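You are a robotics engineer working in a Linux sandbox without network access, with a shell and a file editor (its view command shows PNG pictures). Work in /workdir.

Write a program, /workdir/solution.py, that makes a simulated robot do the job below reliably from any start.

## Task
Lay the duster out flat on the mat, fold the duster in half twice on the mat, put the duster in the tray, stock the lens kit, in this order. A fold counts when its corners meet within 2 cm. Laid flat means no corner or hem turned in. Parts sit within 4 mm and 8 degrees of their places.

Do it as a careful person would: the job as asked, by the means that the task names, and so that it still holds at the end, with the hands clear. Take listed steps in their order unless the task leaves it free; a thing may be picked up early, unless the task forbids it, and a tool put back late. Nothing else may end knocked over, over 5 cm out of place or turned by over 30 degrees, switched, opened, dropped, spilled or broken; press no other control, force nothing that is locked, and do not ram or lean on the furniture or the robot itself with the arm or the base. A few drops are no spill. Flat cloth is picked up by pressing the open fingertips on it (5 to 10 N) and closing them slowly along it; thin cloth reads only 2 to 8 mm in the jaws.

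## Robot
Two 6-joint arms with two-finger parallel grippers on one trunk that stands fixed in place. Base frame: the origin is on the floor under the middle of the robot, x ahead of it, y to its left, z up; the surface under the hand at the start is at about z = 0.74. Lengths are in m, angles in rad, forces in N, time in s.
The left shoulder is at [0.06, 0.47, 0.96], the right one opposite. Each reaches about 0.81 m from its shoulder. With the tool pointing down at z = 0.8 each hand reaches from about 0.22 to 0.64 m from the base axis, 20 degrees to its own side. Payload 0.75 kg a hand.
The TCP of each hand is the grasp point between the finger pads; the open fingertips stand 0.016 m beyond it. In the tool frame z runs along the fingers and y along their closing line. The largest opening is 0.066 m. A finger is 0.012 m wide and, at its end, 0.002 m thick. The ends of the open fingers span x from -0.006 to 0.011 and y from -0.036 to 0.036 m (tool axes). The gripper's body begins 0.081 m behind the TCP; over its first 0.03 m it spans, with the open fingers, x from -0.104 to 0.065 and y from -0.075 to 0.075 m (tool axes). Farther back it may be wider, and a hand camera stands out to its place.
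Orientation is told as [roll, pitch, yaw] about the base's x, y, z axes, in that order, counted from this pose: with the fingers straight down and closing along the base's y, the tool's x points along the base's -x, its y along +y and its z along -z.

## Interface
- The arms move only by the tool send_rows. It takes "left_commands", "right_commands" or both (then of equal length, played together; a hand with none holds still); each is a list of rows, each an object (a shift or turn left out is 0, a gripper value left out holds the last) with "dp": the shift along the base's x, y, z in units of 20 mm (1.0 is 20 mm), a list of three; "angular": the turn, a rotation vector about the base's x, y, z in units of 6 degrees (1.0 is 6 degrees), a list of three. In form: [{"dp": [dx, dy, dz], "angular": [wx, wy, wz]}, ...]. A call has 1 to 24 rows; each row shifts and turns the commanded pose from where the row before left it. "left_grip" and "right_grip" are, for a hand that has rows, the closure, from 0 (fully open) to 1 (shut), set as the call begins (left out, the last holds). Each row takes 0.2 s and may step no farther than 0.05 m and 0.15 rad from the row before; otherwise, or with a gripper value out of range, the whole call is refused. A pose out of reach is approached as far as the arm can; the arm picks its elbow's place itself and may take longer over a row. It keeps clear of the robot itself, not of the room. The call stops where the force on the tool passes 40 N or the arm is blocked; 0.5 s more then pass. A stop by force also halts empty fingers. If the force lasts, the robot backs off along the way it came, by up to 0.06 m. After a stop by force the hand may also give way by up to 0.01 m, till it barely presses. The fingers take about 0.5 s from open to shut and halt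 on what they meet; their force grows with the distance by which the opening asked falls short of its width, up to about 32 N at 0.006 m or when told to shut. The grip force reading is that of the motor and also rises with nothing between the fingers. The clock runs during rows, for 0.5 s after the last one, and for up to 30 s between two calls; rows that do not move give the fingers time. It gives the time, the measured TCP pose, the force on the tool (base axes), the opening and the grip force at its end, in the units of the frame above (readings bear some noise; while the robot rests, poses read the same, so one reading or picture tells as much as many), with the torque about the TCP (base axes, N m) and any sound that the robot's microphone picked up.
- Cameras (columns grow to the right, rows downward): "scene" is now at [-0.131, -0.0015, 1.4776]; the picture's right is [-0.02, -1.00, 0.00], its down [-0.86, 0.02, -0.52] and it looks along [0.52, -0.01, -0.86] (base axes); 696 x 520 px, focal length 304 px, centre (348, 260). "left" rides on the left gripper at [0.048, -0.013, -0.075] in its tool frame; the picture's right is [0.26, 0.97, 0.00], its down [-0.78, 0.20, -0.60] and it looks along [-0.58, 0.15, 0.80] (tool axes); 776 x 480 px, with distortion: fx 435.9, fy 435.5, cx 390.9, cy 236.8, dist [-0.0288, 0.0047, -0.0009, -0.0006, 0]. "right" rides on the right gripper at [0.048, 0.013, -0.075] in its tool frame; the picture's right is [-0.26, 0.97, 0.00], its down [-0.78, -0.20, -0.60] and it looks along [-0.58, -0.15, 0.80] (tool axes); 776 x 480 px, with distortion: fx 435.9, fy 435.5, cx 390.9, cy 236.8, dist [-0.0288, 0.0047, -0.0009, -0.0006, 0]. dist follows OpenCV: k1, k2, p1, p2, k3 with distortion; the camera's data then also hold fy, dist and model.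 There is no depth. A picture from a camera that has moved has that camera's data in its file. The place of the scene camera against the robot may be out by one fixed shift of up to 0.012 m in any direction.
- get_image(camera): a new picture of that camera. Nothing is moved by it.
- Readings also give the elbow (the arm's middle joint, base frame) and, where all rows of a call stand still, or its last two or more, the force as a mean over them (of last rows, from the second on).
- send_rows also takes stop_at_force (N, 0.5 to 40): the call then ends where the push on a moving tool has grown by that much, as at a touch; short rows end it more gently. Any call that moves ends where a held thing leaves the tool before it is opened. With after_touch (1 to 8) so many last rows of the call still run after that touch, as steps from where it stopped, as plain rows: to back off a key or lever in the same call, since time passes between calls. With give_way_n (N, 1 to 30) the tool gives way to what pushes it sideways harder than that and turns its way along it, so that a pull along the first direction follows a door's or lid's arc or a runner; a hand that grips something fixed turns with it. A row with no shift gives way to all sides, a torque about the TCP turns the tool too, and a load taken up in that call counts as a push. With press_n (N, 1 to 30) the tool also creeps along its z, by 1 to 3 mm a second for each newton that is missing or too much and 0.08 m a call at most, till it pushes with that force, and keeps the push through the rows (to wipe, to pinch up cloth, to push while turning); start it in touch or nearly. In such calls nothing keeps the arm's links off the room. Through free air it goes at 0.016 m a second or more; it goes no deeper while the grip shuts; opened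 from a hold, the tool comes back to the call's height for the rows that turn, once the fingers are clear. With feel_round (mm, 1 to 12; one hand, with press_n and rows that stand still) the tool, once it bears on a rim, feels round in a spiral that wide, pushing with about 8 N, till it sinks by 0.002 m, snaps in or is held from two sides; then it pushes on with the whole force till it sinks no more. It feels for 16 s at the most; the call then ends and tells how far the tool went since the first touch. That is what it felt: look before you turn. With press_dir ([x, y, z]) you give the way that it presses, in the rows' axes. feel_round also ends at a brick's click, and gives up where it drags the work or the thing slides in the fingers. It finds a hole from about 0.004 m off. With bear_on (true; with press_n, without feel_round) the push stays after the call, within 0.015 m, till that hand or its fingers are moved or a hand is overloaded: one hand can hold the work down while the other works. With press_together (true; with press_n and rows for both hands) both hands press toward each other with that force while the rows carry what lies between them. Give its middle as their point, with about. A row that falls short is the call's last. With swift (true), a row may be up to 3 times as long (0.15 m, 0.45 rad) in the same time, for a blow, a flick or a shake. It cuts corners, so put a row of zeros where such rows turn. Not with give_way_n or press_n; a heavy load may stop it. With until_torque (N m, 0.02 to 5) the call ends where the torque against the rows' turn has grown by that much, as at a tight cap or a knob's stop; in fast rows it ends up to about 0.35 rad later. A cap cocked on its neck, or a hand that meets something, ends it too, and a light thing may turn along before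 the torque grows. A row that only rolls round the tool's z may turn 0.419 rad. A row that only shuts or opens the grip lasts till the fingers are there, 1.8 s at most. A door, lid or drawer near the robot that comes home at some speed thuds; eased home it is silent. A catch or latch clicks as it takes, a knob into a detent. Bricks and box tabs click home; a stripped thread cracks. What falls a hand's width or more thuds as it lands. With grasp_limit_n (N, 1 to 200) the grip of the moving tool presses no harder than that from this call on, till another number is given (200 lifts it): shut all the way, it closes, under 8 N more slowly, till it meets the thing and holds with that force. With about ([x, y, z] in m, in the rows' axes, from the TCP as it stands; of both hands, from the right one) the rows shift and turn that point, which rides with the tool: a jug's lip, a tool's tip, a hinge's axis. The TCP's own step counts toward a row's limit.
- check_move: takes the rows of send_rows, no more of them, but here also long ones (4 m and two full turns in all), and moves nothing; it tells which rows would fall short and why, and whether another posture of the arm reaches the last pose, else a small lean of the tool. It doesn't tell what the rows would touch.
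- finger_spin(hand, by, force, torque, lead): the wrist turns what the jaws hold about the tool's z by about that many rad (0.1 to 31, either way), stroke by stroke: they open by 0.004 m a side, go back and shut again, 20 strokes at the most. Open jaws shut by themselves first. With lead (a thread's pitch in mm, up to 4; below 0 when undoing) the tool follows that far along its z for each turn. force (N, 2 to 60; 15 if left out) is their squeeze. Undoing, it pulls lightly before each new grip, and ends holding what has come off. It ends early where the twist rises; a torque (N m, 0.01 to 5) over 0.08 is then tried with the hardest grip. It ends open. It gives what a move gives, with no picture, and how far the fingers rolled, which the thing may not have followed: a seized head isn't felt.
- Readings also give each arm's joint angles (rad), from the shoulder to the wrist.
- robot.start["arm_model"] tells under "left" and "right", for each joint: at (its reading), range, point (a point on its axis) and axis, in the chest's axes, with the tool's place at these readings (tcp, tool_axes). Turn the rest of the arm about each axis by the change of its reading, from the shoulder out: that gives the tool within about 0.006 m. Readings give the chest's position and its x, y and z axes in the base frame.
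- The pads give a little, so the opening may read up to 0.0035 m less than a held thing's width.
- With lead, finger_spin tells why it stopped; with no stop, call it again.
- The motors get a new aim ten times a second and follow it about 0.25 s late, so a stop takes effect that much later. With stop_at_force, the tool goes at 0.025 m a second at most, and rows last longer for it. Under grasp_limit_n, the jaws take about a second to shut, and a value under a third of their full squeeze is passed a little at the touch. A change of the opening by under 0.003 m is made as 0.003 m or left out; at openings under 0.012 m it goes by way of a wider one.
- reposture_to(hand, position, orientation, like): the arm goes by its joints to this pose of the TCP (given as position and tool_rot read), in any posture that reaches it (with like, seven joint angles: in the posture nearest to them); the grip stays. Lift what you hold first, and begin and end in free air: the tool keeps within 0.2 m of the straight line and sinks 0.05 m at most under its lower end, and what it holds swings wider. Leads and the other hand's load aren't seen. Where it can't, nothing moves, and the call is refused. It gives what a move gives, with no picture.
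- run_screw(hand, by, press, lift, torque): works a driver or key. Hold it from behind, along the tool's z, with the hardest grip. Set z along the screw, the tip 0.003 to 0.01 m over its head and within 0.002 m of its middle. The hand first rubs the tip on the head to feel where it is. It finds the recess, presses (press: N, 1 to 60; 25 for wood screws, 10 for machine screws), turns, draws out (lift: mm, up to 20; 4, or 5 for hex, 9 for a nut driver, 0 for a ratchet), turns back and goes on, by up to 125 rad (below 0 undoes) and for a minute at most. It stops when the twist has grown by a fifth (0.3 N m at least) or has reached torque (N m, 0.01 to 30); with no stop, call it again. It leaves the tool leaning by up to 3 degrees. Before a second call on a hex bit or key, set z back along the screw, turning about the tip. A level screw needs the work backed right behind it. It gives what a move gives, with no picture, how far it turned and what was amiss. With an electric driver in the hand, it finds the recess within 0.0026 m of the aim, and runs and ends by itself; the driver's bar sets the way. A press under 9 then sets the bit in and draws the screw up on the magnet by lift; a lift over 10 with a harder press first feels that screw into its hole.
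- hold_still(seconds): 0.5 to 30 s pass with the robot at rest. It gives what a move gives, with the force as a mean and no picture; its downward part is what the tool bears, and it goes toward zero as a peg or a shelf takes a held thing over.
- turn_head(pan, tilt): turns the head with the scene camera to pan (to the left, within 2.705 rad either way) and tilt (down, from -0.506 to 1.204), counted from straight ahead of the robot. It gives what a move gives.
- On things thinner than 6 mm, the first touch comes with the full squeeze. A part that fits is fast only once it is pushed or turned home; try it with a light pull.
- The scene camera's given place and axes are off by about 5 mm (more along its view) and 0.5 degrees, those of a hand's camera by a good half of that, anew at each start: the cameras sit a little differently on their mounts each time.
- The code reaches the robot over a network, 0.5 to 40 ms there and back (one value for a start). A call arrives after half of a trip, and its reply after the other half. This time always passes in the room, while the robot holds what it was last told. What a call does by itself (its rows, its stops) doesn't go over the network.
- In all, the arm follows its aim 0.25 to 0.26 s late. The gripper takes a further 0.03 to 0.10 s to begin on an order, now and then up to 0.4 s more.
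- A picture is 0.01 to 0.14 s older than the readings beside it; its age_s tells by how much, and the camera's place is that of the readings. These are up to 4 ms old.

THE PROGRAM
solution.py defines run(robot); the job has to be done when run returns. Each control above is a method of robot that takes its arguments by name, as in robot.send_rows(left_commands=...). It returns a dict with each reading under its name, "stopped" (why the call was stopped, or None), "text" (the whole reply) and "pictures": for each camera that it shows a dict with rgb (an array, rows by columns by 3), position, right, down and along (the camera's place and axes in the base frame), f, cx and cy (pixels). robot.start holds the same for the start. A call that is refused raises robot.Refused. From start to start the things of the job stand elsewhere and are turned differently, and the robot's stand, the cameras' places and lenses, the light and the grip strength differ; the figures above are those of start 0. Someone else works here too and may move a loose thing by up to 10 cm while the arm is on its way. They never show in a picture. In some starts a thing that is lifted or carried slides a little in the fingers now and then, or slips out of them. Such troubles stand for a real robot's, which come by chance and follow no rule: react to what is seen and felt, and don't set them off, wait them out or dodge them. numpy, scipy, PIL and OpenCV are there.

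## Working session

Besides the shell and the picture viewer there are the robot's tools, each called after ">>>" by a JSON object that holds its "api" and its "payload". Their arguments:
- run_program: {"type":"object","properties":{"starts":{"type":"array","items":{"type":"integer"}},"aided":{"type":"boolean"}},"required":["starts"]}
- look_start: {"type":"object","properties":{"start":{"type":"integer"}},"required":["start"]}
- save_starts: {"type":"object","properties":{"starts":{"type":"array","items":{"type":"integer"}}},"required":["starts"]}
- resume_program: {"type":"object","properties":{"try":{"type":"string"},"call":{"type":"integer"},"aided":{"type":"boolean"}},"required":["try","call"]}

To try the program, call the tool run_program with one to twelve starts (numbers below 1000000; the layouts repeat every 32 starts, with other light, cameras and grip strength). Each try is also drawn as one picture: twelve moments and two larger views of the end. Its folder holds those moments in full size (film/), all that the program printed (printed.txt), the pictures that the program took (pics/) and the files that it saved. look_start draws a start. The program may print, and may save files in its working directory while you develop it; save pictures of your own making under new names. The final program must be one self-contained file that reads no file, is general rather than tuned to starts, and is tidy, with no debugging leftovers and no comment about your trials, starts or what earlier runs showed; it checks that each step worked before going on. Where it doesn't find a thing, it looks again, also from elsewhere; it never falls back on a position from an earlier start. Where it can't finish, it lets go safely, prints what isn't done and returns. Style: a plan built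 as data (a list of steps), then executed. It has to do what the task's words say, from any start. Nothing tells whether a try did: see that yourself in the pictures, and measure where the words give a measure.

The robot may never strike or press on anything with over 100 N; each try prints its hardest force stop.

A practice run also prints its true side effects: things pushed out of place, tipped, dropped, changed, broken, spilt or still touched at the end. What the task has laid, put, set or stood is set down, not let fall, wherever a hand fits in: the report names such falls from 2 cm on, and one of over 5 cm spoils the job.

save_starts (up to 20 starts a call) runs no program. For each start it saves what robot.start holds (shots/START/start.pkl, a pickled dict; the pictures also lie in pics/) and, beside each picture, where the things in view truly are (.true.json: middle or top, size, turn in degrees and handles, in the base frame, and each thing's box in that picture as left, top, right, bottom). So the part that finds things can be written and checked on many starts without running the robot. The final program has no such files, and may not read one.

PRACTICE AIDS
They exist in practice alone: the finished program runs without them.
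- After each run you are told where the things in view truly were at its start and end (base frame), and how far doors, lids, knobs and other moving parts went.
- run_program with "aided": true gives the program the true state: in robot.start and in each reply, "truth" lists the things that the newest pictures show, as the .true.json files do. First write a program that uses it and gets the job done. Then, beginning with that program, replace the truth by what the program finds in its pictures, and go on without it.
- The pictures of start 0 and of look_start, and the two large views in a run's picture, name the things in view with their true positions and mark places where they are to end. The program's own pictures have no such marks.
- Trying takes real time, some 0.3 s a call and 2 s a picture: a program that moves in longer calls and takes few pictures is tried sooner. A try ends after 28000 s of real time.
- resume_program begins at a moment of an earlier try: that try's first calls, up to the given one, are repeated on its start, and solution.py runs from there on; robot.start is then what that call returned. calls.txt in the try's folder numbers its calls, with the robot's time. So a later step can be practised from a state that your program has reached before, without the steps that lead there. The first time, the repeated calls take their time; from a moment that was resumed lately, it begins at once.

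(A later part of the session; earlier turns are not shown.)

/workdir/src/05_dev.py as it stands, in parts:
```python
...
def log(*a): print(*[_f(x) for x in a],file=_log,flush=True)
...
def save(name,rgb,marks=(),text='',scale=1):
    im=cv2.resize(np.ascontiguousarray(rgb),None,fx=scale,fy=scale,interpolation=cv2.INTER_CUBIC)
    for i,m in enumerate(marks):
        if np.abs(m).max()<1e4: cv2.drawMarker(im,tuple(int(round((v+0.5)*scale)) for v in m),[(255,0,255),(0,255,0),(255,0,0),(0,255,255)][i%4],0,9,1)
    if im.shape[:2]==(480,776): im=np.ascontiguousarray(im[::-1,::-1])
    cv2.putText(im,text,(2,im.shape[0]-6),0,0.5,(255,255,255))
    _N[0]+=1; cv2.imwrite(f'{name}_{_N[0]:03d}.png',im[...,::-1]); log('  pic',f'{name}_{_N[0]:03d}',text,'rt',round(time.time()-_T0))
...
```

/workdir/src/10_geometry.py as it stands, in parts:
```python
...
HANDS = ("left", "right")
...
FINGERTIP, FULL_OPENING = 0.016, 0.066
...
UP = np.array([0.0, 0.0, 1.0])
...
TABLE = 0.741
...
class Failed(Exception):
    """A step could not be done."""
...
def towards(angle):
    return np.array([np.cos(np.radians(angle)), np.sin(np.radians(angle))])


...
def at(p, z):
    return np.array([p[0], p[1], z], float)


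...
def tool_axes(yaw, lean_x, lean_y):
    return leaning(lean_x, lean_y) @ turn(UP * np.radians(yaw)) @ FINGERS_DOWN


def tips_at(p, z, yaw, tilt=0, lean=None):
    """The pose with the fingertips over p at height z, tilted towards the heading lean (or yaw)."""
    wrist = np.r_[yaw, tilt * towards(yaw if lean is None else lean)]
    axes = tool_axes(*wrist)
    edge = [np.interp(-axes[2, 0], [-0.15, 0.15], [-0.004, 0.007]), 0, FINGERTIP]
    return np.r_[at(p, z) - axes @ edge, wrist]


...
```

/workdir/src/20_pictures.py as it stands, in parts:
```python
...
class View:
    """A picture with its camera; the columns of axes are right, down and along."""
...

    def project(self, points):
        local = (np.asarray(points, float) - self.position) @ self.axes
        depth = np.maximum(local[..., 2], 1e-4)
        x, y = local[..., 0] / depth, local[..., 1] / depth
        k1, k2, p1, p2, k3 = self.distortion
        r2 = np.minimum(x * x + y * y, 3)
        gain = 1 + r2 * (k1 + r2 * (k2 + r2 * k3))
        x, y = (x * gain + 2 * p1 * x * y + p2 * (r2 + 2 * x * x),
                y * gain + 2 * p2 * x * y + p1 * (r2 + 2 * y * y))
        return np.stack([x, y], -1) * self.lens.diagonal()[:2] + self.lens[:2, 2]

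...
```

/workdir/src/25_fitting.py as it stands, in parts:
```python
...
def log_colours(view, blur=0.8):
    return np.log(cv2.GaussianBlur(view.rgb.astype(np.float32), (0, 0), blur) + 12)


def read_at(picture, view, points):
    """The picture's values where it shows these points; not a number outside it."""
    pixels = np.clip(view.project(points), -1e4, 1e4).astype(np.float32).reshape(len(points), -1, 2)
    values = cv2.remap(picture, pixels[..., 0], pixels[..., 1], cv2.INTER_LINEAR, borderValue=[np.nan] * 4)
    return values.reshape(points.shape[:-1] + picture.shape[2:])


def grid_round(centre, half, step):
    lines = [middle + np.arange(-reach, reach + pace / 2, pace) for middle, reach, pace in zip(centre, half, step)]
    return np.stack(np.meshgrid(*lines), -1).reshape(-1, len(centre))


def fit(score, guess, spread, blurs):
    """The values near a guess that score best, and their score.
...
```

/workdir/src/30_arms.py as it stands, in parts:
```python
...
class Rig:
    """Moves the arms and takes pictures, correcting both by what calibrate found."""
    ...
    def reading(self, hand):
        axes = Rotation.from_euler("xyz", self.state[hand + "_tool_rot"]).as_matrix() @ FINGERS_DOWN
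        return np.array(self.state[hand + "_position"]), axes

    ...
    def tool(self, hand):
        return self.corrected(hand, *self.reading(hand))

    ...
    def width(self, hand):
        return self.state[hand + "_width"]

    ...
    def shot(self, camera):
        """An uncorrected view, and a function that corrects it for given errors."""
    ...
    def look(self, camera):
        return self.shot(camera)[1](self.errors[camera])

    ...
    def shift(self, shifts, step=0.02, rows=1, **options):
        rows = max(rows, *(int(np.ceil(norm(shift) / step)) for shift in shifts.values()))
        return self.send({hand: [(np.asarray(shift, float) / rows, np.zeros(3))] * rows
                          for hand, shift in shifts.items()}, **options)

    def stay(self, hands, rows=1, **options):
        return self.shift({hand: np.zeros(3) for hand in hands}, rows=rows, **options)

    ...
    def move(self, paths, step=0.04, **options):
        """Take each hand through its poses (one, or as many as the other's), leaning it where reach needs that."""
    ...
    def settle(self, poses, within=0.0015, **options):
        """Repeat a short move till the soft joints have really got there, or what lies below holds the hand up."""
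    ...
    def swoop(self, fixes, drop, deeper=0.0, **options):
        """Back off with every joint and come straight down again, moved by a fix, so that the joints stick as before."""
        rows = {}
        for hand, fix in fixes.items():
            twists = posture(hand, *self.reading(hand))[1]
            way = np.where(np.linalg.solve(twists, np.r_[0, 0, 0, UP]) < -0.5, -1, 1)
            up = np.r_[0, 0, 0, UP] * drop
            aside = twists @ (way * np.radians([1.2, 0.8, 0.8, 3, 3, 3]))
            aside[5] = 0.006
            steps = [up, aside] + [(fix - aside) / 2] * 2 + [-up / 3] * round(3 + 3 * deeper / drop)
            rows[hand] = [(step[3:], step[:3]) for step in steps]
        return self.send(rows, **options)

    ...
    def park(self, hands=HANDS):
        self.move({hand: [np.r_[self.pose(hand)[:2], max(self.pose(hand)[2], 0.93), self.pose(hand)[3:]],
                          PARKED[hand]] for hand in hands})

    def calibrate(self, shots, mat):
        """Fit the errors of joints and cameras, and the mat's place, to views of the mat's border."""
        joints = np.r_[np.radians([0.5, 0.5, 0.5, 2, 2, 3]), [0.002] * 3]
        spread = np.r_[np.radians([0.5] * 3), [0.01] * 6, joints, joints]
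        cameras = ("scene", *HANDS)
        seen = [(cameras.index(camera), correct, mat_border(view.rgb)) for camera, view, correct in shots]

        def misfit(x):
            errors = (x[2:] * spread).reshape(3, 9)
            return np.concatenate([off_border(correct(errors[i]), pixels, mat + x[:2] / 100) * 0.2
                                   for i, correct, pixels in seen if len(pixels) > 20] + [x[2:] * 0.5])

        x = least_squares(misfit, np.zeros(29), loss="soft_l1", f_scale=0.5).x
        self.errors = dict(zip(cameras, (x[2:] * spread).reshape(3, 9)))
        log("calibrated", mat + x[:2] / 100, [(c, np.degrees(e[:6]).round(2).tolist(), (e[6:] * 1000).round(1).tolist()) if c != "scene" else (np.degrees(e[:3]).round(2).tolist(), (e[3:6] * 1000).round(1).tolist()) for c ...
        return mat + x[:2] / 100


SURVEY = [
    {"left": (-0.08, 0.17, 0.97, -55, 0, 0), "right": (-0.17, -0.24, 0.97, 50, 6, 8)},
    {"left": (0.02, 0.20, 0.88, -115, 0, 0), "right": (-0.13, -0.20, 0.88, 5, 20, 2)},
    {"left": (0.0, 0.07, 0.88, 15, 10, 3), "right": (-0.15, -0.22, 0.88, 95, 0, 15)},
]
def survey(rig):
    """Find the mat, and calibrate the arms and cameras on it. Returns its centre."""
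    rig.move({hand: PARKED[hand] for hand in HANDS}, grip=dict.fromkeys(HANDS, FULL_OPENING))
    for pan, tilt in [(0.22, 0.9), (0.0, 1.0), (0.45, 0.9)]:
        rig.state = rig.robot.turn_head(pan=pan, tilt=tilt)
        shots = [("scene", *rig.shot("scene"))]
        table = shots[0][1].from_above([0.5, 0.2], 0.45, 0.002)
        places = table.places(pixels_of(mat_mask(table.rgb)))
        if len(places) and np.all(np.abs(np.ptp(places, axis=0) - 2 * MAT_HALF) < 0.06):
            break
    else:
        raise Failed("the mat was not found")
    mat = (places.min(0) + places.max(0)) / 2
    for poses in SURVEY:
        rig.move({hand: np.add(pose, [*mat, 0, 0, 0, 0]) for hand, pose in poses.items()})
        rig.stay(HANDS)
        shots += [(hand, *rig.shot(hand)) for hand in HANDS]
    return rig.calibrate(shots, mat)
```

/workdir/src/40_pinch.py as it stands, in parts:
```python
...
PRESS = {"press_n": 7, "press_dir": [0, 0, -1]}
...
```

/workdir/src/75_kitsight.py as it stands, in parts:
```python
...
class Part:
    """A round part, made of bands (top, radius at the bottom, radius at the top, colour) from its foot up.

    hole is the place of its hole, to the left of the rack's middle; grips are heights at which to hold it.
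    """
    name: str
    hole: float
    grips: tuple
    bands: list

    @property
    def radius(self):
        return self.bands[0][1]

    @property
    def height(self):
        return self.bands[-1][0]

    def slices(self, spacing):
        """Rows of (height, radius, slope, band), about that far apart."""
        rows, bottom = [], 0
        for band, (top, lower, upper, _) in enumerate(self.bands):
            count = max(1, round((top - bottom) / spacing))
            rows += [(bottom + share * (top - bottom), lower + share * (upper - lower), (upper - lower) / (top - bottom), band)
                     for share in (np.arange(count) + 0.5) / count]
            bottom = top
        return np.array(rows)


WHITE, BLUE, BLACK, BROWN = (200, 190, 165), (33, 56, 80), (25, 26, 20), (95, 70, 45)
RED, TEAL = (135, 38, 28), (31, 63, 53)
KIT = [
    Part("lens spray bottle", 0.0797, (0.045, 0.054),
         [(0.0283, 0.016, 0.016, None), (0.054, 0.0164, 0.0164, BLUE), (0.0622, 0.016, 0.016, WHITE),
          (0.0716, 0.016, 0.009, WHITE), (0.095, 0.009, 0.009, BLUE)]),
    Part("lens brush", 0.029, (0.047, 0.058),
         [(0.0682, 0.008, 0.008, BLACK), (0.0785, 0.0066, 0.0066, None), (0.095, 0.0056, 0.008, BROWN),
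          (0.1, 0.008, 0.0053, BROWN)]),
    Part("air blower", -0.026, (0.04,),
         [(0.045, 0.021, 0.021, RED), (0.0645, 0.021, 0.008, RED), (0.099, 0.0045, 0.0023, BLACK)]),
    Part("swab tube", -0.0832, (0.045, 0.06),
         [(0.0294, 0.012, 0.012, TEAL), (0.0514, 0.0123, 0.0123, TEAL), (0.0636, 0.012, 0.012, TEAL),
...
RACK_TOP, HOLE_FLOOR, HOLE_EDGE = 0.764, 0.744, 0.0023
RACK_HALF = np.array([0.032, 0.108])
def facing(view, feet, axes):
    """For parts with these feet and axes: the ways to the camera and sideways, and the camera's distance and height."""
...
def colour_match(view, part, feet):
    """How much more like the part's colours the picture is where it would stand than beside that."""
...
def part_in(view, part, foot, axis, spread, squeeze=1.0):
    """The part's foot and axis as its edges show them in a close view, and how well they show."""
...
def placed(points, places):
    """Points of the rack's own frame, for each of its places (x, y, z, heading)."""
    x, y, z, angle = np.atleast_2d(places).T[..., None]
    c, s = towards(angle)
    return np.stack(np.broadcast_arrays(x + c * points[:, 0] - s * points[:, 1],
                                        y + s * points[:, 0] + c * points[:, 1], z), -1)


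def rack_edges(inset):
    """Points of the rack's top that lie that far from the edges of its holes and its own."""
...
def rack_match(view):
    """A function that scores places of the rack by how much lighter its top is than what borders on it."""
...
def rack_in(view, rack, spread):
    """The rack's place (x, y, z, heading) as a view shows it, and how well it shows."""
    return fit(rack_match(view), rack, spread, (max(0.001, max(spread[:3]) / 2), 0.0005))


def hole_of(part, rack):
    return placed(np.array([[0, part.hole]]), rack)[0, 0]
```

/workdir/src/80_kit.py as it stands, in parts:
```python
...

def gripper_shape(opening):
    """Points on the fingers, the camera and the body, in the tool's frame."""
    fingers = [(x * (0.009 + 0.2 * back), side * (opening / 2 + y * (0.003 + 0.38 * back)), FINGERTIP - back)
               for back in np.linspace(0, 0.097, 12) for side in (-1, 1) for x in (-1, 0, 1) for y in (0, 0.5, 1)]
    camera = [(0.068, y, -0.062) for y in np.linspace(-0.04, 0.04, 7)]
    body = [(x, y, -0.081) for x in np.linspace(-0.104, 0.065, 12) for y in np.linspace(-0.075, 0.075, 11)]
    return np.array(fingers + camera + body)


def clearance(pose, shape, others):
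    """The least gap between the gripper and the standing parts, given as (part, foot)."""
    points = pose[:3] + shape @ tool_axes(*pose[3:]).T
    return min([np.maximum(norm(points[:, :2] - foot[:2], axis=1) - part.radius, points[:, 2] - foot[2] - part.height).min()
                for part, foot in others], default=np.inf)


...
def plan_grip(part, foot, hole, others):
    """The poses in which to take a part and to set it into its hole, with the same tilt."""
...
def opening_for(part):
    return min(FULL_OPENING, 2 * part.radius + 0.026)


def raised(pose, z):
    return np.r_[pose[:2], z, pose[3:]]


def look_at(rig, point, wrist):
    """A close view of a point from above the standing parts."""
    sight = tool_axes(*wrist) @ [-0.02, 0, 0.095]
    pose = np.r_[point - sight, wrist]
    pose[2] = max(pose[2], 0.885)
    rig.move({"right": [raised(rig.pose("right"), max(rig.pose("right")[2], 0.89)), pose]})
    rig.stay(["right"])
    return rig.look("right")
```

View /workdir/pics/a.png

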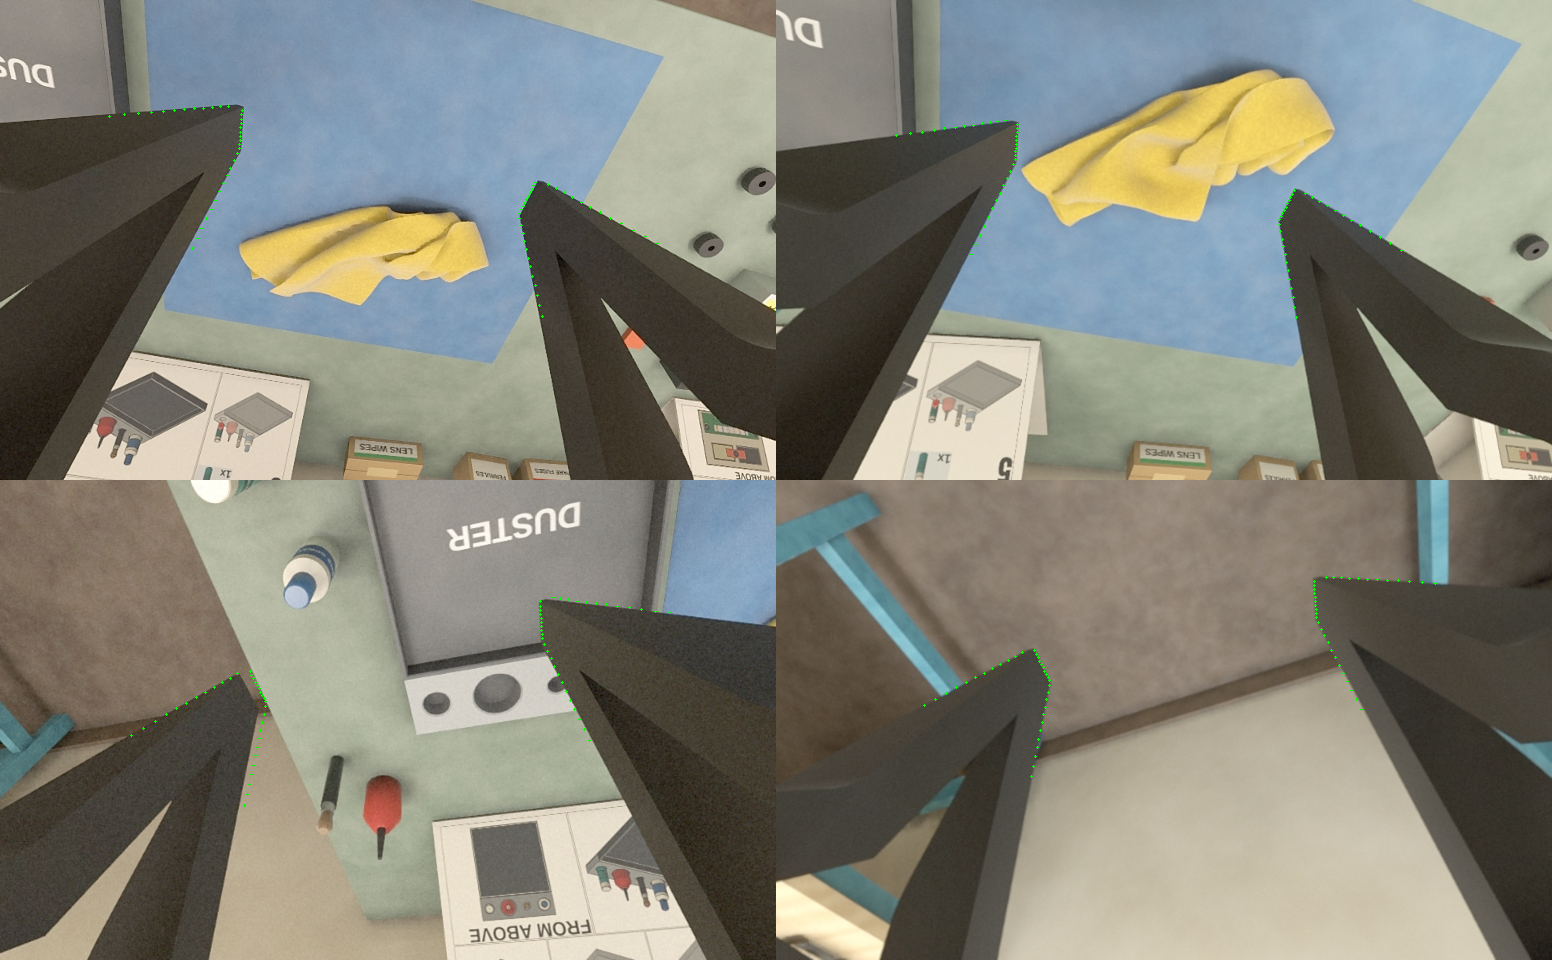

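```bash
cd /workdir; python3 - <<'E'
s=open('src/20_pictures.py').read()
s=s.replace('''    def project(self, points):''','''    def in_frame(self, origin, axes):
        return View(self.rgb, (self.position - origin) @ axes, axes.T @ self.axes, self.lens, self.distortion)

    def project(self, points):''')
open('src/20_pictures.py','w').write(s)
s=open('src/10_geometry.py').read()
s=s.replace("[-0.004, 0.007]","[-0.003, 0.0075]")
open('src/10_geometry.py','w').write(s)
s=open('src/25_fitting.py').read()
s+='''

FINGER_EDGES = [((0.0146, 0.045, -0.0135), (0.0075, 0.0353, 0.0165), (1, 0, 0.6)),
                ((0.0075, 0.0333, 0.0165), (-0.0023, 0.0333, 0.0165), (0, -1, 0)),
                ((-0.0023, 0.0333, 0.0165), (-0.0076, 0.0333, -0.0135), (0, -1, 0))]


def camera_offset(views):
    """How far a hand's camera sits from its given place, by the open fingers in views in the tool's frame."""
    light = np.max([log_colours(view).mean(2) for view in views], axis=0)
    points = np.vstack([np.linspace(start, end, 13)[1:-1] for start, end, _ in FINGER_EDGES])
    outward = np.repeat([way for _, _, way in FINGER_EDGES], 11, axis=0)
    points, outward = (np.vstack([one, one * [1, -1, 1]]) for one in (points, outward))

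    def score(offsets, blur):
        outside, inside = (read_at(light, views[0], points - offsets[:, None] + way * blur * outward) for way in (1, -1))
        return np.nan_to_num((outside - inside) / (np.abs(outside - inside) + 0.3)).mean(1)

    return fit(score, np.zeros(3), np.full(3, 0.004), (0.003, 0.0003))[0]
'''
open('src/25_fitting.py','w').write(s)
s=open('src/30_arms.py').read()
s=s.replace("way = np.where(np.linalg.solve(twists, np.r_[0, 0, 0, UP]) < -0.5, -1, 1)","rates = np.linalg.solve(twists, np.r_[0, 0, 0, UP])\n            way = np.where(np.abs(rates) > 0.5, np.sign(rates), [-1, 1, 1, 1, 1, 1])")
s=s.replace('''    def calibrate(self, shots, mat):
        """Fit the errors of joints and cameras, and the mat's place, to views of the mat's border."""
        joints = np.r_[np.radians([0.5, 0.5, 0.5, 2, 2, 3]), [0.002] * 3]''','''    def calibrate(self, shots, mat):
        """Refine the errors of joints and cameras, and the mat's place, by views of the mat's border."""
        joints = np.r_[np.radians([0.5, 0.5, 0.5, 2, 2, 3]), [0.0005] * 3]''')
s=s.replace('''        seen = [(cameras.index''','''        known = np.array([self.errors[camera] for camera in cameras])
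        seen = [(cameras.index''')
s=s.replace("errors = (x[2:] * spread).reshape(3, 9)\n","errors = known + (x[2:] * spread).reshape(3, 9)\n")
s=s.replace("dict(zip(cameras, (x[2:] * spread).reshape(3, 9)))","dict(zip(cameras, known + (x[2:] * spread).reshape(3, 9)))")
s=s.replace('''    for poses in SURVEY:
''','''    fingers = {hand: [] for hand in HANDS}
    for poses in SURVEY:
''')
s=s.replace('''        shots += [(hand, *rig.shot(hand)) for hand in HANDS]
''','''        for hand in HANDS:
            shots.append((hand, *rig.shot(hand)))
            fingers[hand].append(shots[-1][1].in_frame(*rig.reading(hand)))
    for hand in HANDS:
        rig.errors[hand][6:] = camera_offset(fingers[hand])
    log("OFFSETS", [rig.errors[hand][6:] * 1000 for hand in HANDS])  #D
''')
open('src/30_arms.py','w').write(s)

s=open('src/75_kitsight.py').read()
s=s.replace("(33, 56, 80)","(38, 57, 76)")
s+='''

def find_rack(view, mat):
    """The rack's place anywhere to the right of the mat, or None."""
    places = grid_round([mat[0] + 0.08, mat[1] - 0.34, RACK_TOP, 0], [0.13, 0.13, 0, 15], [0.006, 0.006, 1, 5])
    score = rack_match(view)
    guess = places[np.argmax(np.concatenate([score(some, 0.004) for some in np.array_split(places, 8)]))]
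    rack, quality = rack_in(view, guess, np.array([0.004, 0.004, 0.0001, 2]))
    log("RACK", rack, quality, score(guess[None], 0.004))  #D
    return rack if score(guess[None], 0.004)[0] > 0.3 else None


def find_parts(views, rack, doubtful=()):
    """The likeliest foot of every part, on the table or in its hole; doubtful holds (part, foot) found wrong."""
    feet = grid_round([0.53, rack[1] - 0.13, TABLE], [0.29, 0.27, 0], [0.004, 0.003, 1])
    ahead, aside = ((feet[:, :2] - rack[:2]) @ np.c_[towards(rack[3]), towards(rack[3] + 90)]).T
    feet = feet[(ahead > RACK_HALF[0]) | (aside < -RACK_HALF[1]) | (ahead < -0.04)]
    found = {}
    for part in sorted(KIT, key=lambda part: -part.radius):
        places = np.vstack([grid_round(at(hole_of(part, rack), HOLE_FLOOR), [0.008, 0.006, 0], [0.004, 0.003, 1]), feet])
        taken = list(found.values()) + [foot for name, foot in doubtful if name == part.name]
        places = places[np.all([norm(places - foot, axis=1) > 0.028 for foot in taken + [np.zeros(3)]], axis=0)]
        scores = sum(np.maximum(colour_match(view, part, places), 0) for view in views)
        found[part.name] = places[np.argmax(scores)]
        log("PART", part.name, found[part.name], scores.max(), TRUTH.get(part.name, {}).get("centre"))  #D
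    return found
'''
open('src/75_kitsight.py','w').write(s)

s=open('src/80_kit.py').read()
a=s.index('def gripper_shape'); b=s.index('def raised')
mid=s[a:b]
new='''

# ---------------------------------------------------------------- stocking the lens kit

RIGHT = ["right"]
OVER_PARTS = 0.89
OUT_OF_SIGHT = (0.22, -0.52, 1.05, -10, 12, 0)
LOOKOUTS = [(0.25, -0.30, 0.98, 10, 12, 2), (0.42, -0.42, 0.96, 40, 10, 8), (0.40, -0.12, 0.96, -25, 10, -4)]
SEARCH = [np.zeros(2)] * 2 + [radius * towards(angle) for radius, step in [(0.0025, 60), (0.005, 36)]
                              for angle in range(0, 360, step)]


'''+mid+'''def raised(pose, z):
    return np.r_[pose[:2], z, pose[3:]]


def hop(rig, pose, over=OVER_PARTS, **options):
    """Take the right hand straight up, over the standing parts and straight down to a pose."""
    here = rig.pose("right")
    rig.move({"right": [raised(here, max(here[2], over)), raised(pose, max(pose[2], over)), pose]}, **options)


def look_at(rig, point, wrist, standing, opening):
    """A view of a point below the fingertips, from as near as the standing parts allow."""
    for distance in np.arange(0.145, 0.4, 0.015):
        pose = np.r_[point - tool_axes(*wrist) @ ([0.048, 0.013, -0.075] + distance * np.array([-0.3, -0.07, 0.95])), wrist]
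        if clearance(pose, gripper_shape(opening), standing) > 0.02:
            break
    hop(rig, pose, grip={"right": opening})
    rig.stay(RIGHT)
    return rig.look("right")


def take_stock(rig, mat, doubtful, again):
    """The rack's place and the parts' feet; again adds views from the hand to that of the head."""
    views = []
    for pose in LOOKOUTS[:3 * again]:
        hop(rig, np.array(pose), grip={"right": FULL_OPENING})
        views.append(rig.look("right"))
    hop(rig, np.array(OUT_OF_SIGHT))
    views.insert(0, rig.look("scene"))
    save("s", views[0].rgb[150:400, 380:660], scale=2)  #D
    for view in views:
        rack = find_rack(view, mat)
        if rack is not None:
            return rack, find_parts(views, rack, doubtful)
    return None, {}


def held_part(rig, part, grip, spread):
    """A view, and in it the foot and axis of the held part, which were last at grip in the tool's frame."""
    view, (p, axes) = rig.look("right"), rig.tool("right")
    squeeze = min(1, (rig.width("right") + 0.0013) / (2 * part.radius))
    foot, axis, quality = part_in(view, part, p + axes @ grip[0], axes @ grip[1], spread * IN_HAND, squeeze)
    if quality < 0.47:
        foot, axis, quality = max((part_in(view, part, p + axes @ grip[0] + drop * UP, axes @ grip[1], 2.5 * IN_HAND, squeeze)
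                                   for drop in (-0.014, -0.007, 0, 0.007)), key=lambda found: found[2])
    kp(view, part, foot, axis, f"held q{quality:.2f}")  #D
    return view, foot, axis


IN_HAND = np.array([0.002, 0.002, 0.002, 0.025, 0.025])
ON_TABLE = np.array([0.005, 0.005, 0.003, 0.008, 0.008])


def has_part(rig, part):
    return -0.011 < rig.width("right") - 2 * part.radius < 0.003 and rig.state["right_grip_force"] > 2


def take_part(rig, part, foot, pose):
    """Grip a standing part and lift it. Returns its foot and axis in the tool's frame, or None."""
    grip = pose[:3] - foot
    hop(rig, pose + np.r_[0.003 * UP, 0, 0, 0], step=0.025, grip={"right": opening_for(part)})
    for _ in range(3):
        view = rig.look("right")
        foot, axis, quality = part_in(view, part, foot, UP, ON_TABLE)
        kp(view, part, foot, axis, f"at q{quality:.2f} {((foot + grip - rig.pose('right')[:3]) * 1000).round()}")  #D
        if quality < 0.42:
            return None
        if norm(foot + grip - rig.pose("right")[:3]) < 0.004:
            break
        rig.settle({"right": np.r_[foot + grip, pose[3:]]}, 0.0025)
    rig.stay(RIGHT, grip={"right": 0}, grasp_limit_n=part.squeeze)
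    if not has_part(rig, part):
        rig.stay(RIGHT, grip={"right": opening_for(part)})
        return None
    p, axes = rig.tool("right")
    return (foot - p) @ axes * [1, 0, 1], axis @ axes * [1, 0, 1]


def seat_part(rig, part, grip, rack, pose):
    """Carry the held part to its hole and push it home, steering by what the hand's camera shows. True if it is in."""
    hover = 0.007
    pose = np.r_[hole_of(part, rack) + 0.018 * UP - tool_axes(*pose[3:]) @ grip[0], pose[3:]]
    hop(rig, pose, 0.865 + norm(grip[0]), step=0.03)
    search, steered = list(SEARCH), 0
    while search and has_part(rig, part):
        view, foot, axis = held_part(rig, part, grip, 1)
        p, axes = rig.tool("right")
        grip = (foot - p) @ axes, axis @ axes
        seen, quality = rack_in(view, rack, np.array([0.002, 0.002, 0.0012, 0.8]))
        rack = seen if quality > 0.2 else rack
        gap = hole_of(part, rack) + at(search[0], hover) - foot
        upright = np.cross(axis, UP) * (axis[2] < np.cos(np.radians(2)))
        log("SEAT", part.name, gap * 1000, np.degrees(axis[:2]), quality, len(search), true_gap(part))  #D
        if (norm(gap[:2]) > 0.0009 + 0.0002 * steered or abs(gap[2]) > 0.004 or upright.any()) and steered < 8:
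            rig.swoop({"right": np.r_[upright, gap - np.cross(upright, foot - p)]}, 0.012)
            steered += 1
            continue
        rig.shift({"right": (gap[2] - hover - 0.01) * UP}, step=0.005)
        if rig.tool("right")[0][2] - p[2] < gap[2] - hover - 0.005:
            rig.stay(RIGHT, rows=7, **PRESS)
            _, foot, axis = held_part(rig, part, grip, 1)
            log("HOME", (foot - hole_of(part, rack)) * 1000, np.degrees(axis[:2]))  #D
            if foot[2] < rack[2] - 0.012:
                return True
        rig.swoop({"right": np.r_[0, 0, 0, p - rig.tool("right")[0]] + np.r_[0, 0, 0, 0.004 * UP]}, 0.03)
        search, steered = search[1:], 0
    return False


def stock(rig, mat, part):
    """Take a part from the table and stand it in its hole in the rack."""
    doubtful = []
    for attempt in range(5):
        rack, feet = take_stock(rig, mat, doubtful, attempt > 1)
        if rack is None:
            continue
        foot = feet[part.name]
        if norm(foot - at(hole_of(part, rack), HOLE_FLOOR)) < 0.012:
            return
        others = [(other, feet[other.name]) for other in KIT if other is not part]
        take, put = plan_grip(part, foot, hole_of(part, rack), others)
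        view = look_at(rig, hole_of(part, rack), put[3:], others + [(part, foot)], 2 * part.radius + 0.012)
        places = grid_round(rack, [0.024, 0.024, 0, 4], [0.003, 0.003, 1, 2])
        rack, quality = rack_in(view, places[np.argmax(rack_match(view)(places, 0.003))], np.array([0.002, 0.002, 0.003, 1]))
        kr(view, rack, f"rack q{quality:.2f}")  #D
        if quality < 0.2:
            continue
        view = look_at(rig, foot + 0.03 * UP, take[3:], others + [(part, foot)], FULL_OPENING)
        places = grid_round(foot, [0.04, 0.04, 0], [0.003, 0.003, 1])
        seen, axis, quality = part_in(view, part, places[np.argmax(colour_match(view, part, places))], UP, ON_TABLE)
        kp(view, part, seen, axis, f"see q{quality:.2f} {((seen - foot) * 1000).round()}")  #D
        if quality < 0.42:
            doubtful.append((part.name, foot))
            continue
        grip = take_part(rig, part, seen, take + np.r_[seen - foot, 0, 0, 0])
        if grip is None:
            continue
        seated = seat_part(rig, part, grip, rack, put)
        if has_part(rig, part) and not seated:
            hop(rig, take + np.r_[seen - foot + 0.004 * UP, 0, 0, 0], 0.865 + norm(grip[0]), step=0.025)
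            rig.stay(RIGHT, rows=4, **PRESS)
        rig.stay(RIGHT, grip={"right": 2 * part.radius + 0.012})
        rig.move({"right": raised(rig.pose("right"), OVER_PARTS)}, step=0.02)
        if seated:
            return
    raise Failed(f"the {part.name} is not in its hole")
'''
open('src/80_kit.py','w').write(new)
s=open('src/75_kitsight.py').read()
s=s.replace("hole is the place of its hole, to the left of the rack's middle; grips are heights at which to hold it.","hole is the place of its hole, to the left of the rack's middle; it is held at one of the heights grips,\n    with the force squeeze.")
s=s.replace("    grips: tuple\n","    grips: tuple\n    squeeze: float\n").replace("(0.045, 0.054),","(0.045, 0.054), 25,").replace("(0.047, 0.058),","(0.047, 0.058), 25,").replace("(0.04,),","(0.04,), 14,").replace("(0.045, 0.06),","(0.045, 0.06), 22,")
open('src/75_kitsight.py','w').write(s)
E
cat >> src/05_dev.py <<'E'
def _dots(v,pts,im,col):
    for q in v.project(np.array(pts)): cv2.circle(im,tuple(np.clip(q,-999,1999).round().astype(int).tolist()),1,col,-1)
def kp(v,p,foot,axis,text):
    im=(255*(v.rgb/255.)**0.7).astype(np.uint8); front,side,d,h=[a[0] for a in facing(v,foot[None],axis[None])]
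    z,r,sl,_=p.slices(0.004).T; g=np.arccos(np.clip((r+sl*(h-z))/d,-1,1))
    pts=[foot+zz*axis+rr*(np.cos(a)*front+np.sin(a)*side) for sg in (1,-1) for zz,rr,a in zip(z,r,sg*g)]
    pts+=[foot+zz*axis+rr*(np.cos(a)*front+np.sin(a)*side) for zz,rr in [(0,p.radius)]+[(b[0],b[2]) for b in p.bands] for a in np.linspace(-1.1,1.1,7)]
    _dots(v,pts,im,(0,255,0)); save('k',im,text=text); log('KP',p.name,text)
def kr(v,rack,text):
    im=v.rgb.copy(); _dots(v,placed(rack_edges(0),rack)[0],im,(255,0,255)); save('k',im,text=text); log('KR',rack,text)
def true_gap(p):
    if p.name not in TRUTH or 'tray' not in TRUTH: return None
    tr=TRUTH['tray']; yaw=tr['yaw']+90; r0=np.r_[np.array(tr['centre'][:2])+0.108*towards(yaw),RACK_TOP,yaw]; t=TRUTH[p.name]
    return ((hole_of(p,r0)-np.r_[t['centre'][:2],t['foot_top_z'][0]])*1000).round(),t['tilt']
E
cat > dev/k2.py <<'E'
MAXCALLS[0]=330
def run(robot):
    rig=Rig(robot); mat=survey(rig); rig.park()
    for part in KIT:
        stock(rig,mat,part); log('RESULT',rig.state['time'],part.name,true_gap(part))
    take_stock(rig,mat,[],False)
E
./build.sh dev/k2.py
```

```text
built
```

>>> {"api": "run_program", "payload": {"starts": [5,7,8,12,14,30], "aided": true}}

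```text
start 5: the program ran to its end; ended at 328 s after 252 calls; force stops 0; side effects: none; picture: runs/037_start5/film.png
truly, at the start (base frame, m): duster middle [0.408, 0.177, 0.761], its own corners [[0.355, 0.236, 0.741], [0.423, 0.199, 0.752], [0.508, 0.087, 0.741], [0.47, 0.186, 0.748]], 18% lying open; mat top [0.463, 0.189, 0.741], turned -90.0 degrees; tray top [0.403, -0.136, 0.744], turned -90.0 degrees; lens spray bottle middle [0.314, -0.331, 0.788], turned -83.0 degrees; lens brush middle [0.646, -0.291, 0.79], turned -87.0 degrees; air blower middle [0.58, -0.361, 0.79], turned -106.0 degrees; swab tube middle [0.619, -0.131, 0.78], turned -168.0 degrees; tray middle [0.435, -0.136, 0.752], turned -90.0 degrees
truly, at the end (base frame, m): duster middle [0.408, 0.177, 0.761], its own corners [[0.355, 0.236, 0.741], [0.423, 0.199, 0.752], [0.508, 0.087, 0.741], [0.47, 0.186, 0.748]], 18% lying open; mat top [0.463, 0.189, 0.741], turned -90.0 degrees; tray top [0.391, -0.146, 0.744], turned -89.0 degrees; lens spray bottle middle [0.288, -0.352, 0.756], turned -49.0 degrees; lens brush middle [0.646, -0.291, 0.79], turned -87.0 degrees; air blower middle [0.58, -0.361, 0.79], turned -106.0 degrees; swab tube middle [0.619, -0.131, 0.78], turned -168.0 degrees; tray middle [0.423, -0.146, 0.752], turned -89.0 degrees; thumb nut middle [0.348, 0.534, 0.747], turned -90.0 degrees; thumb nut middle [0.423, 0.534, 0.747], turned -90.0 degrees; thumb nut middle [0.383, 0.599, 0.747], turned -90.0 degrees; screw terminal middle [0.323, 0.684, 0.756], turned -90.0 degrees; screw terminal middle [0.323, 0.716, 0.756], turned -90.0 degrees; supply module middle [0.473, 0.644, 0.761], turned -95.0 degrees; clamp bar middle [0.538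, 0.539, 0.744], turned 0.0 degrees
EXC

start 7: the program ran to its end; ended at 186 s after 131 calls; force stops 0; side effects: none; picture: runs/037_start7/film.png
truly, at the start (base frame, m): duster middle [0.466, 0.081, 0.761], its own corners [[0.455, 0.174, 0.741], [0.499, 0.097, 0.741], [0.455, -0.075, 0.742], [0.546, 0.074, 0.741]], 22% lying open; mat top [0.463, 0.089, 0.741], turned -90.0 degrees; tray top [0.403, -0.236, 0.744], turned -90.0 degrees; lens spray bottle middle [0.543, -0.41, 0.788], turned 95.0 degrees; lens brush middle [0.602, -0.443, 0.79], turned -93.0 degrees; air blower middle [0.358, -0.425, 0.79], turned -71.0 degrees; swab tube middle [0.774, -0.432, 0.78], turned 158.0 degrees; tray middle [0.435, -0.236, 0.752], turned -90.0 degrees
truly, at the end (base frame, m): duster middle [0.466, 0.081, 0.761], its own corners [[0.455, 0.174, 0.741], [0.499, 0.097, 0.741], [0.455, -0.075, 0.742], [0.546, 0.074, 0.741]], 22% lying open; tray top [0.407, -0.234, 0.744], turned -90.0 degrees; lens spray bottle middle [0.547, -0.152, 0.792], turned 121.0 degrees; lens brush middle [0.548, -0.204, 0.794], turned -48.0 degrees; air blower middle [0.549, -0.259, 0.794], turned -44.0 degrees; swab tube middle [0.549, -0.315, 0.784], turned -137.0 degrees; thumb nut middle [0.348, 0.434, 0.747], turned -90.0 degrees; screw terminal middle [0.323, 0.584, 0.756], turned -90.0 degrees; thumb nut middle [0.383, 0.499, 0.747], turned -90.0 degrees; screw terminal middle [0.323, 0.616, 0.756], turned -90.0 degrees; thumb nut middle [0.423, 0.434, 0.747], turned -90.0 degrees; supply module middle [0.473, 0.544, 0.761], turned -95.0 degrees; clamp bar middle [0.538, 0.439, 0.744], turned 0.0 degrees; backup battery middle [0.573, 0.544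, 0.761], turned -86.0 degrees

start 8: the program ran to its end; ended at 126 s after 74 calls; force stops 0; side effects: none; picture: runs/037_start8/film.png
truly, at the start (base frame, m): duster middle [0.472, 0.224, 0.763], its own corners [[0.415, 0.292, 0.741], [0.484, 0.229, 0.746], [0.571, 0.125, 0.741], [0.444, 0.181, 0.741]], 19% lying open; mat top [0.513, 0.239, 0.741], turned -90.0 degrees; tray top [0.453, -0.086, 0.744], turned -90.0 degrees; lens spray bottle middle [0.515, -0.265, 0.788], turned -111.0 degrees; lens brush middle [0.654, -0.163, 0.79], turned -59.0 degrees; air blower middle [0.416, -0.238, 0.79], turned 22.0 degrees; swab tube middle [0.534, -0.32, 0.78], turned -174.0 degrees; tray middle [0.485, -0.086, 0.752], turned -90.0 degrees
truly, at the end (base frame, m): duster middle [0.472, 0.224, 0.763], its own corners [[0.415, 0.292, 0.741], [0.484, 0.229, 0.746], [0.571, 0.125, 0.741], [0.444, 0.181, 0.741]], 19% lying open; tray top [0.453, -0.086, 0.744], turned -90.0 degrees; lens spray bottle middle [0.515, -0.265, 0.788], turned -111.0 degrees; lens brush middle [0.654, -0.163, 0.79], turned -59.0 degrees; air blower middle [0.416, -0.238, 0.79], turned 22.0 degrees; swab tube middle [0.534, -0.32, 0.78], turned -174.0 degrees; tray middle [0.485, -0.086, 0.752], turned -90.0 degrees; thumb nut middle [0.398, 0.584, 0.747], turned -90.0 degrees; thumb nut middle [0.473, 0.584, 0.747], turned -90.0 degrees; thumb nut middle [0.433, 0.649, 0.747], turned -90.0 degrees; screw terminal middle [0.373, 0.734, 0.756], turned -90.0 degrees
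EXC

start 12: the program ran to its end; ended at 379 s after 308 calls; force stops 0; side effects: none; picture: runs/037_start12/film.png
truly, at the start (base frame, m): duster middle [0.391, 0.083, 0.762], its own corners [[0.373, 0.175, 0.741], [0.422, 0.103, 0.742], [0.36, -0.069, 0.741], [0.452, 0.092, 0.741]], 22% lying open; mat top [0.463, 0.139, 0.741], turned -90.0 degrees; tray top [0.403, -0.186, 0.744], turned -90.0 degrees; lens spray bottle middle [0.618, -0.238, 0.788], turned -127.0 degrees; lens brush middle [0.716, -0.339, 0.79], turned -85.0 degrees; air blower middle [0.48, -0.356, 0.79], turned 139.0 degrees; swab tube middle [0.376, -0.4, 0.78], turned -12.0 degrees; tray middle [0.435, -0.186, 0.752], turned -90.0 degrees
truly, at the end (base frame, m): duster middle [0.391, 0.083, 0.762], its own corners [[0.373, 0.175, 0.741], [0.422, 0.103, 0.742], [0.36, -0.069, 0.741], [0.452, 0.092, 0.741]], 22% lying open; mat top [0.463, 0.139, 0.741], turned -90.0 degrees; tray top [0.398, -0.191, 0.744], turned -89.0 degrees; lens spray bottle middle [0.537, -0.107, 0.792], turned -110.0 degrees; lens brush middle [0.537, -0.159, 0.794], turned -54.0 degrees; air blower middle [0.539, -0.213, 0.794], turned 164.0 degrees; swab tube middle [0.54, -0.271, 0.784], turned -2.0 degrees; thumb nut middle [0.348, 0.484, 0.747], turned -90.0 degrees; thumb nut middle [0.383, 0.549, 0.747], turned -90.0 degrees; thumb nut middle [0.423, 0.484, 0.747], turned -90.0 degrees; screw terminal middle [0.323, 0.634, 0.756], turned -90.0 degrees; screw terminal middle [0.323, 0.666, 0.756], turned -90.0 degrees; supply module middle [0.473, 0.594, 0.761], turned -95.0 degrees; clamp bar middle [0.538, 0.489, 0.744], turned 0.0 degrees

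start 14: the program ran to its end; ended at 334 s after 256 calls; force stops 0; side effects: none; picture: runs/037_start14/film.png
truly, at the start (base frame, m): duster middle [0.509, 0.165, 0.761], its own corners [[0.508, 0.244, 0.741], [0.549, 0.175, 0.741], [0.508, 0.023, 0.741], [0.456, 0.162, 0.742]], 20% lying open; mat top [0.463, 0.189, 0.741], turned -90.0 degrees; tray top [0.403, -0.136, 0.744], turned -90.0 degrees; lens spray bottle middle [0.441, -0.347, 0.788], turned 104.0 degrees; lens brush middle [0.614, -0.277, 0.79], turned -124.0 degrees; air blower middle [0.531, -0.345, 0.79], turned -158.0 degrees; swab tube middle [0.404, -0.297, 0.78], turned -96.0 degrees; tray middle [0.435, -0.136, 0.752], turned -90.0 degrees
truly, at the end (base frame, m): duster middle [0.509, 0.165, 0.761], its own corners [[0.508, 0.244, 0.741], [0.549, 0.175, 0.741], [0.508, 0.023, 0.741], [0.456, 0.162, 0.742]], 20% lying open; mat top [0.463, 0.189, 0.741], turned -90.0 degrees; tray top [0.374, -0.159, 0.744], turned -87.0 degrees; lens spray bottle middle [0.443, -0.341, 0.788], turned 97.0 degrees; lens brush middle [0.614, -0.277, 0.79], turned -124.0 degrees; air blower middle [0.531, -0.345, 0.79], turned -158.0 degrees; swab tube middle [0.404, -0.297, 0.78], turned -96.0 degrees; tray middle [0.406, -0.158, 0.752], turned -87.0 degrees; thumb nut middle [0.348, 0.534, 0.747], turned -90.0 degrees; thumb nut middle [0.423, 0.534, 0.747], turned -90.0 degrees; thumb nut middle [0.383, 0.599, 0.747], turned -90.0 degrees; screw terminal middle [0.323, 0.684, 0.756], turned -90.0 degrees; screw terminal middle [0.323, 0.716, 0.756], turned -90.0 degrees; leaflet middle [0.77, -0.078, 0.873], turned -97.0 degrees; supply module middle [0.473, 0.644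, 0.761], turned -95.0 degrees; clamp bar middle [0.538, 0.539, 0.744], turned 0.0 degrees
EXC

start 30: the program ran to its end; ended at 216 s after 162 calls; force stops 0; side effects: none; picture: runs/037_start30/film.png
truly, at the start (base frame, m): duster middle [0.494, 0.23, 0.762], its own corners [[0.465, 0.326, 0.741], [0.517, 0.25, 0.758], [0.569, 0.114, 0.741], [0.407, 0.165, 0.746]], 24% lying open; mat top [0.463, 0.289, 0.741], turned -90.0 degrees; tray top [0.403, -0.036, 0.744], turned -90.0 degrees; lens spray bottle middle [0.296, -0.193, 0.788], turned 57.0 degrees; lens brush middle [0.572, -0.243, 0.79], turned -87.0 degrees; air blower middle [0.407, -0.235, 0.79], turned -28.0 degrees; swab tube middle [0.505, -0.21, 0.78], turned -75.0 degrees; tray middle [0.435, -0.036, 0.752], turned -90.0 degrees
truly, at the end (base frame, m): duster middle [0.494, 0.23, 0.762], its own corners [[0.465, 0.326, 0.741], [0.517, 0.25, 0.758], [0.569, 0.114, 0.741], [0.407, 0.165, 0.746]], 24% lying open; mat top [0.463, 0.289, 0.741], turned -90.0 degrees; tray top [0.397, -0.037, 0.744], turned -91.0 degrees; lens spray bottle middle [0.539, 0.041, 0.792], turned 104.0 degrees; lens brush middle [0.537, -0.009, 0.794], turned -67.0 degrees; air blower middle [0.538, -0.065, 0.794], turned -21.0 degrees; swab tube middle [0.536, -0.121, 0.784], turned -47.0 degrees; thumb nut middle [0.348, 0.634, 0.747], turned -90.0 degrees; thumb nut middle [0.423, 0.634, 0.747], turned -90.0 degrees; thumb nut middle [0.383, 0.699, 0.747], turned -90.0 degrees
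```

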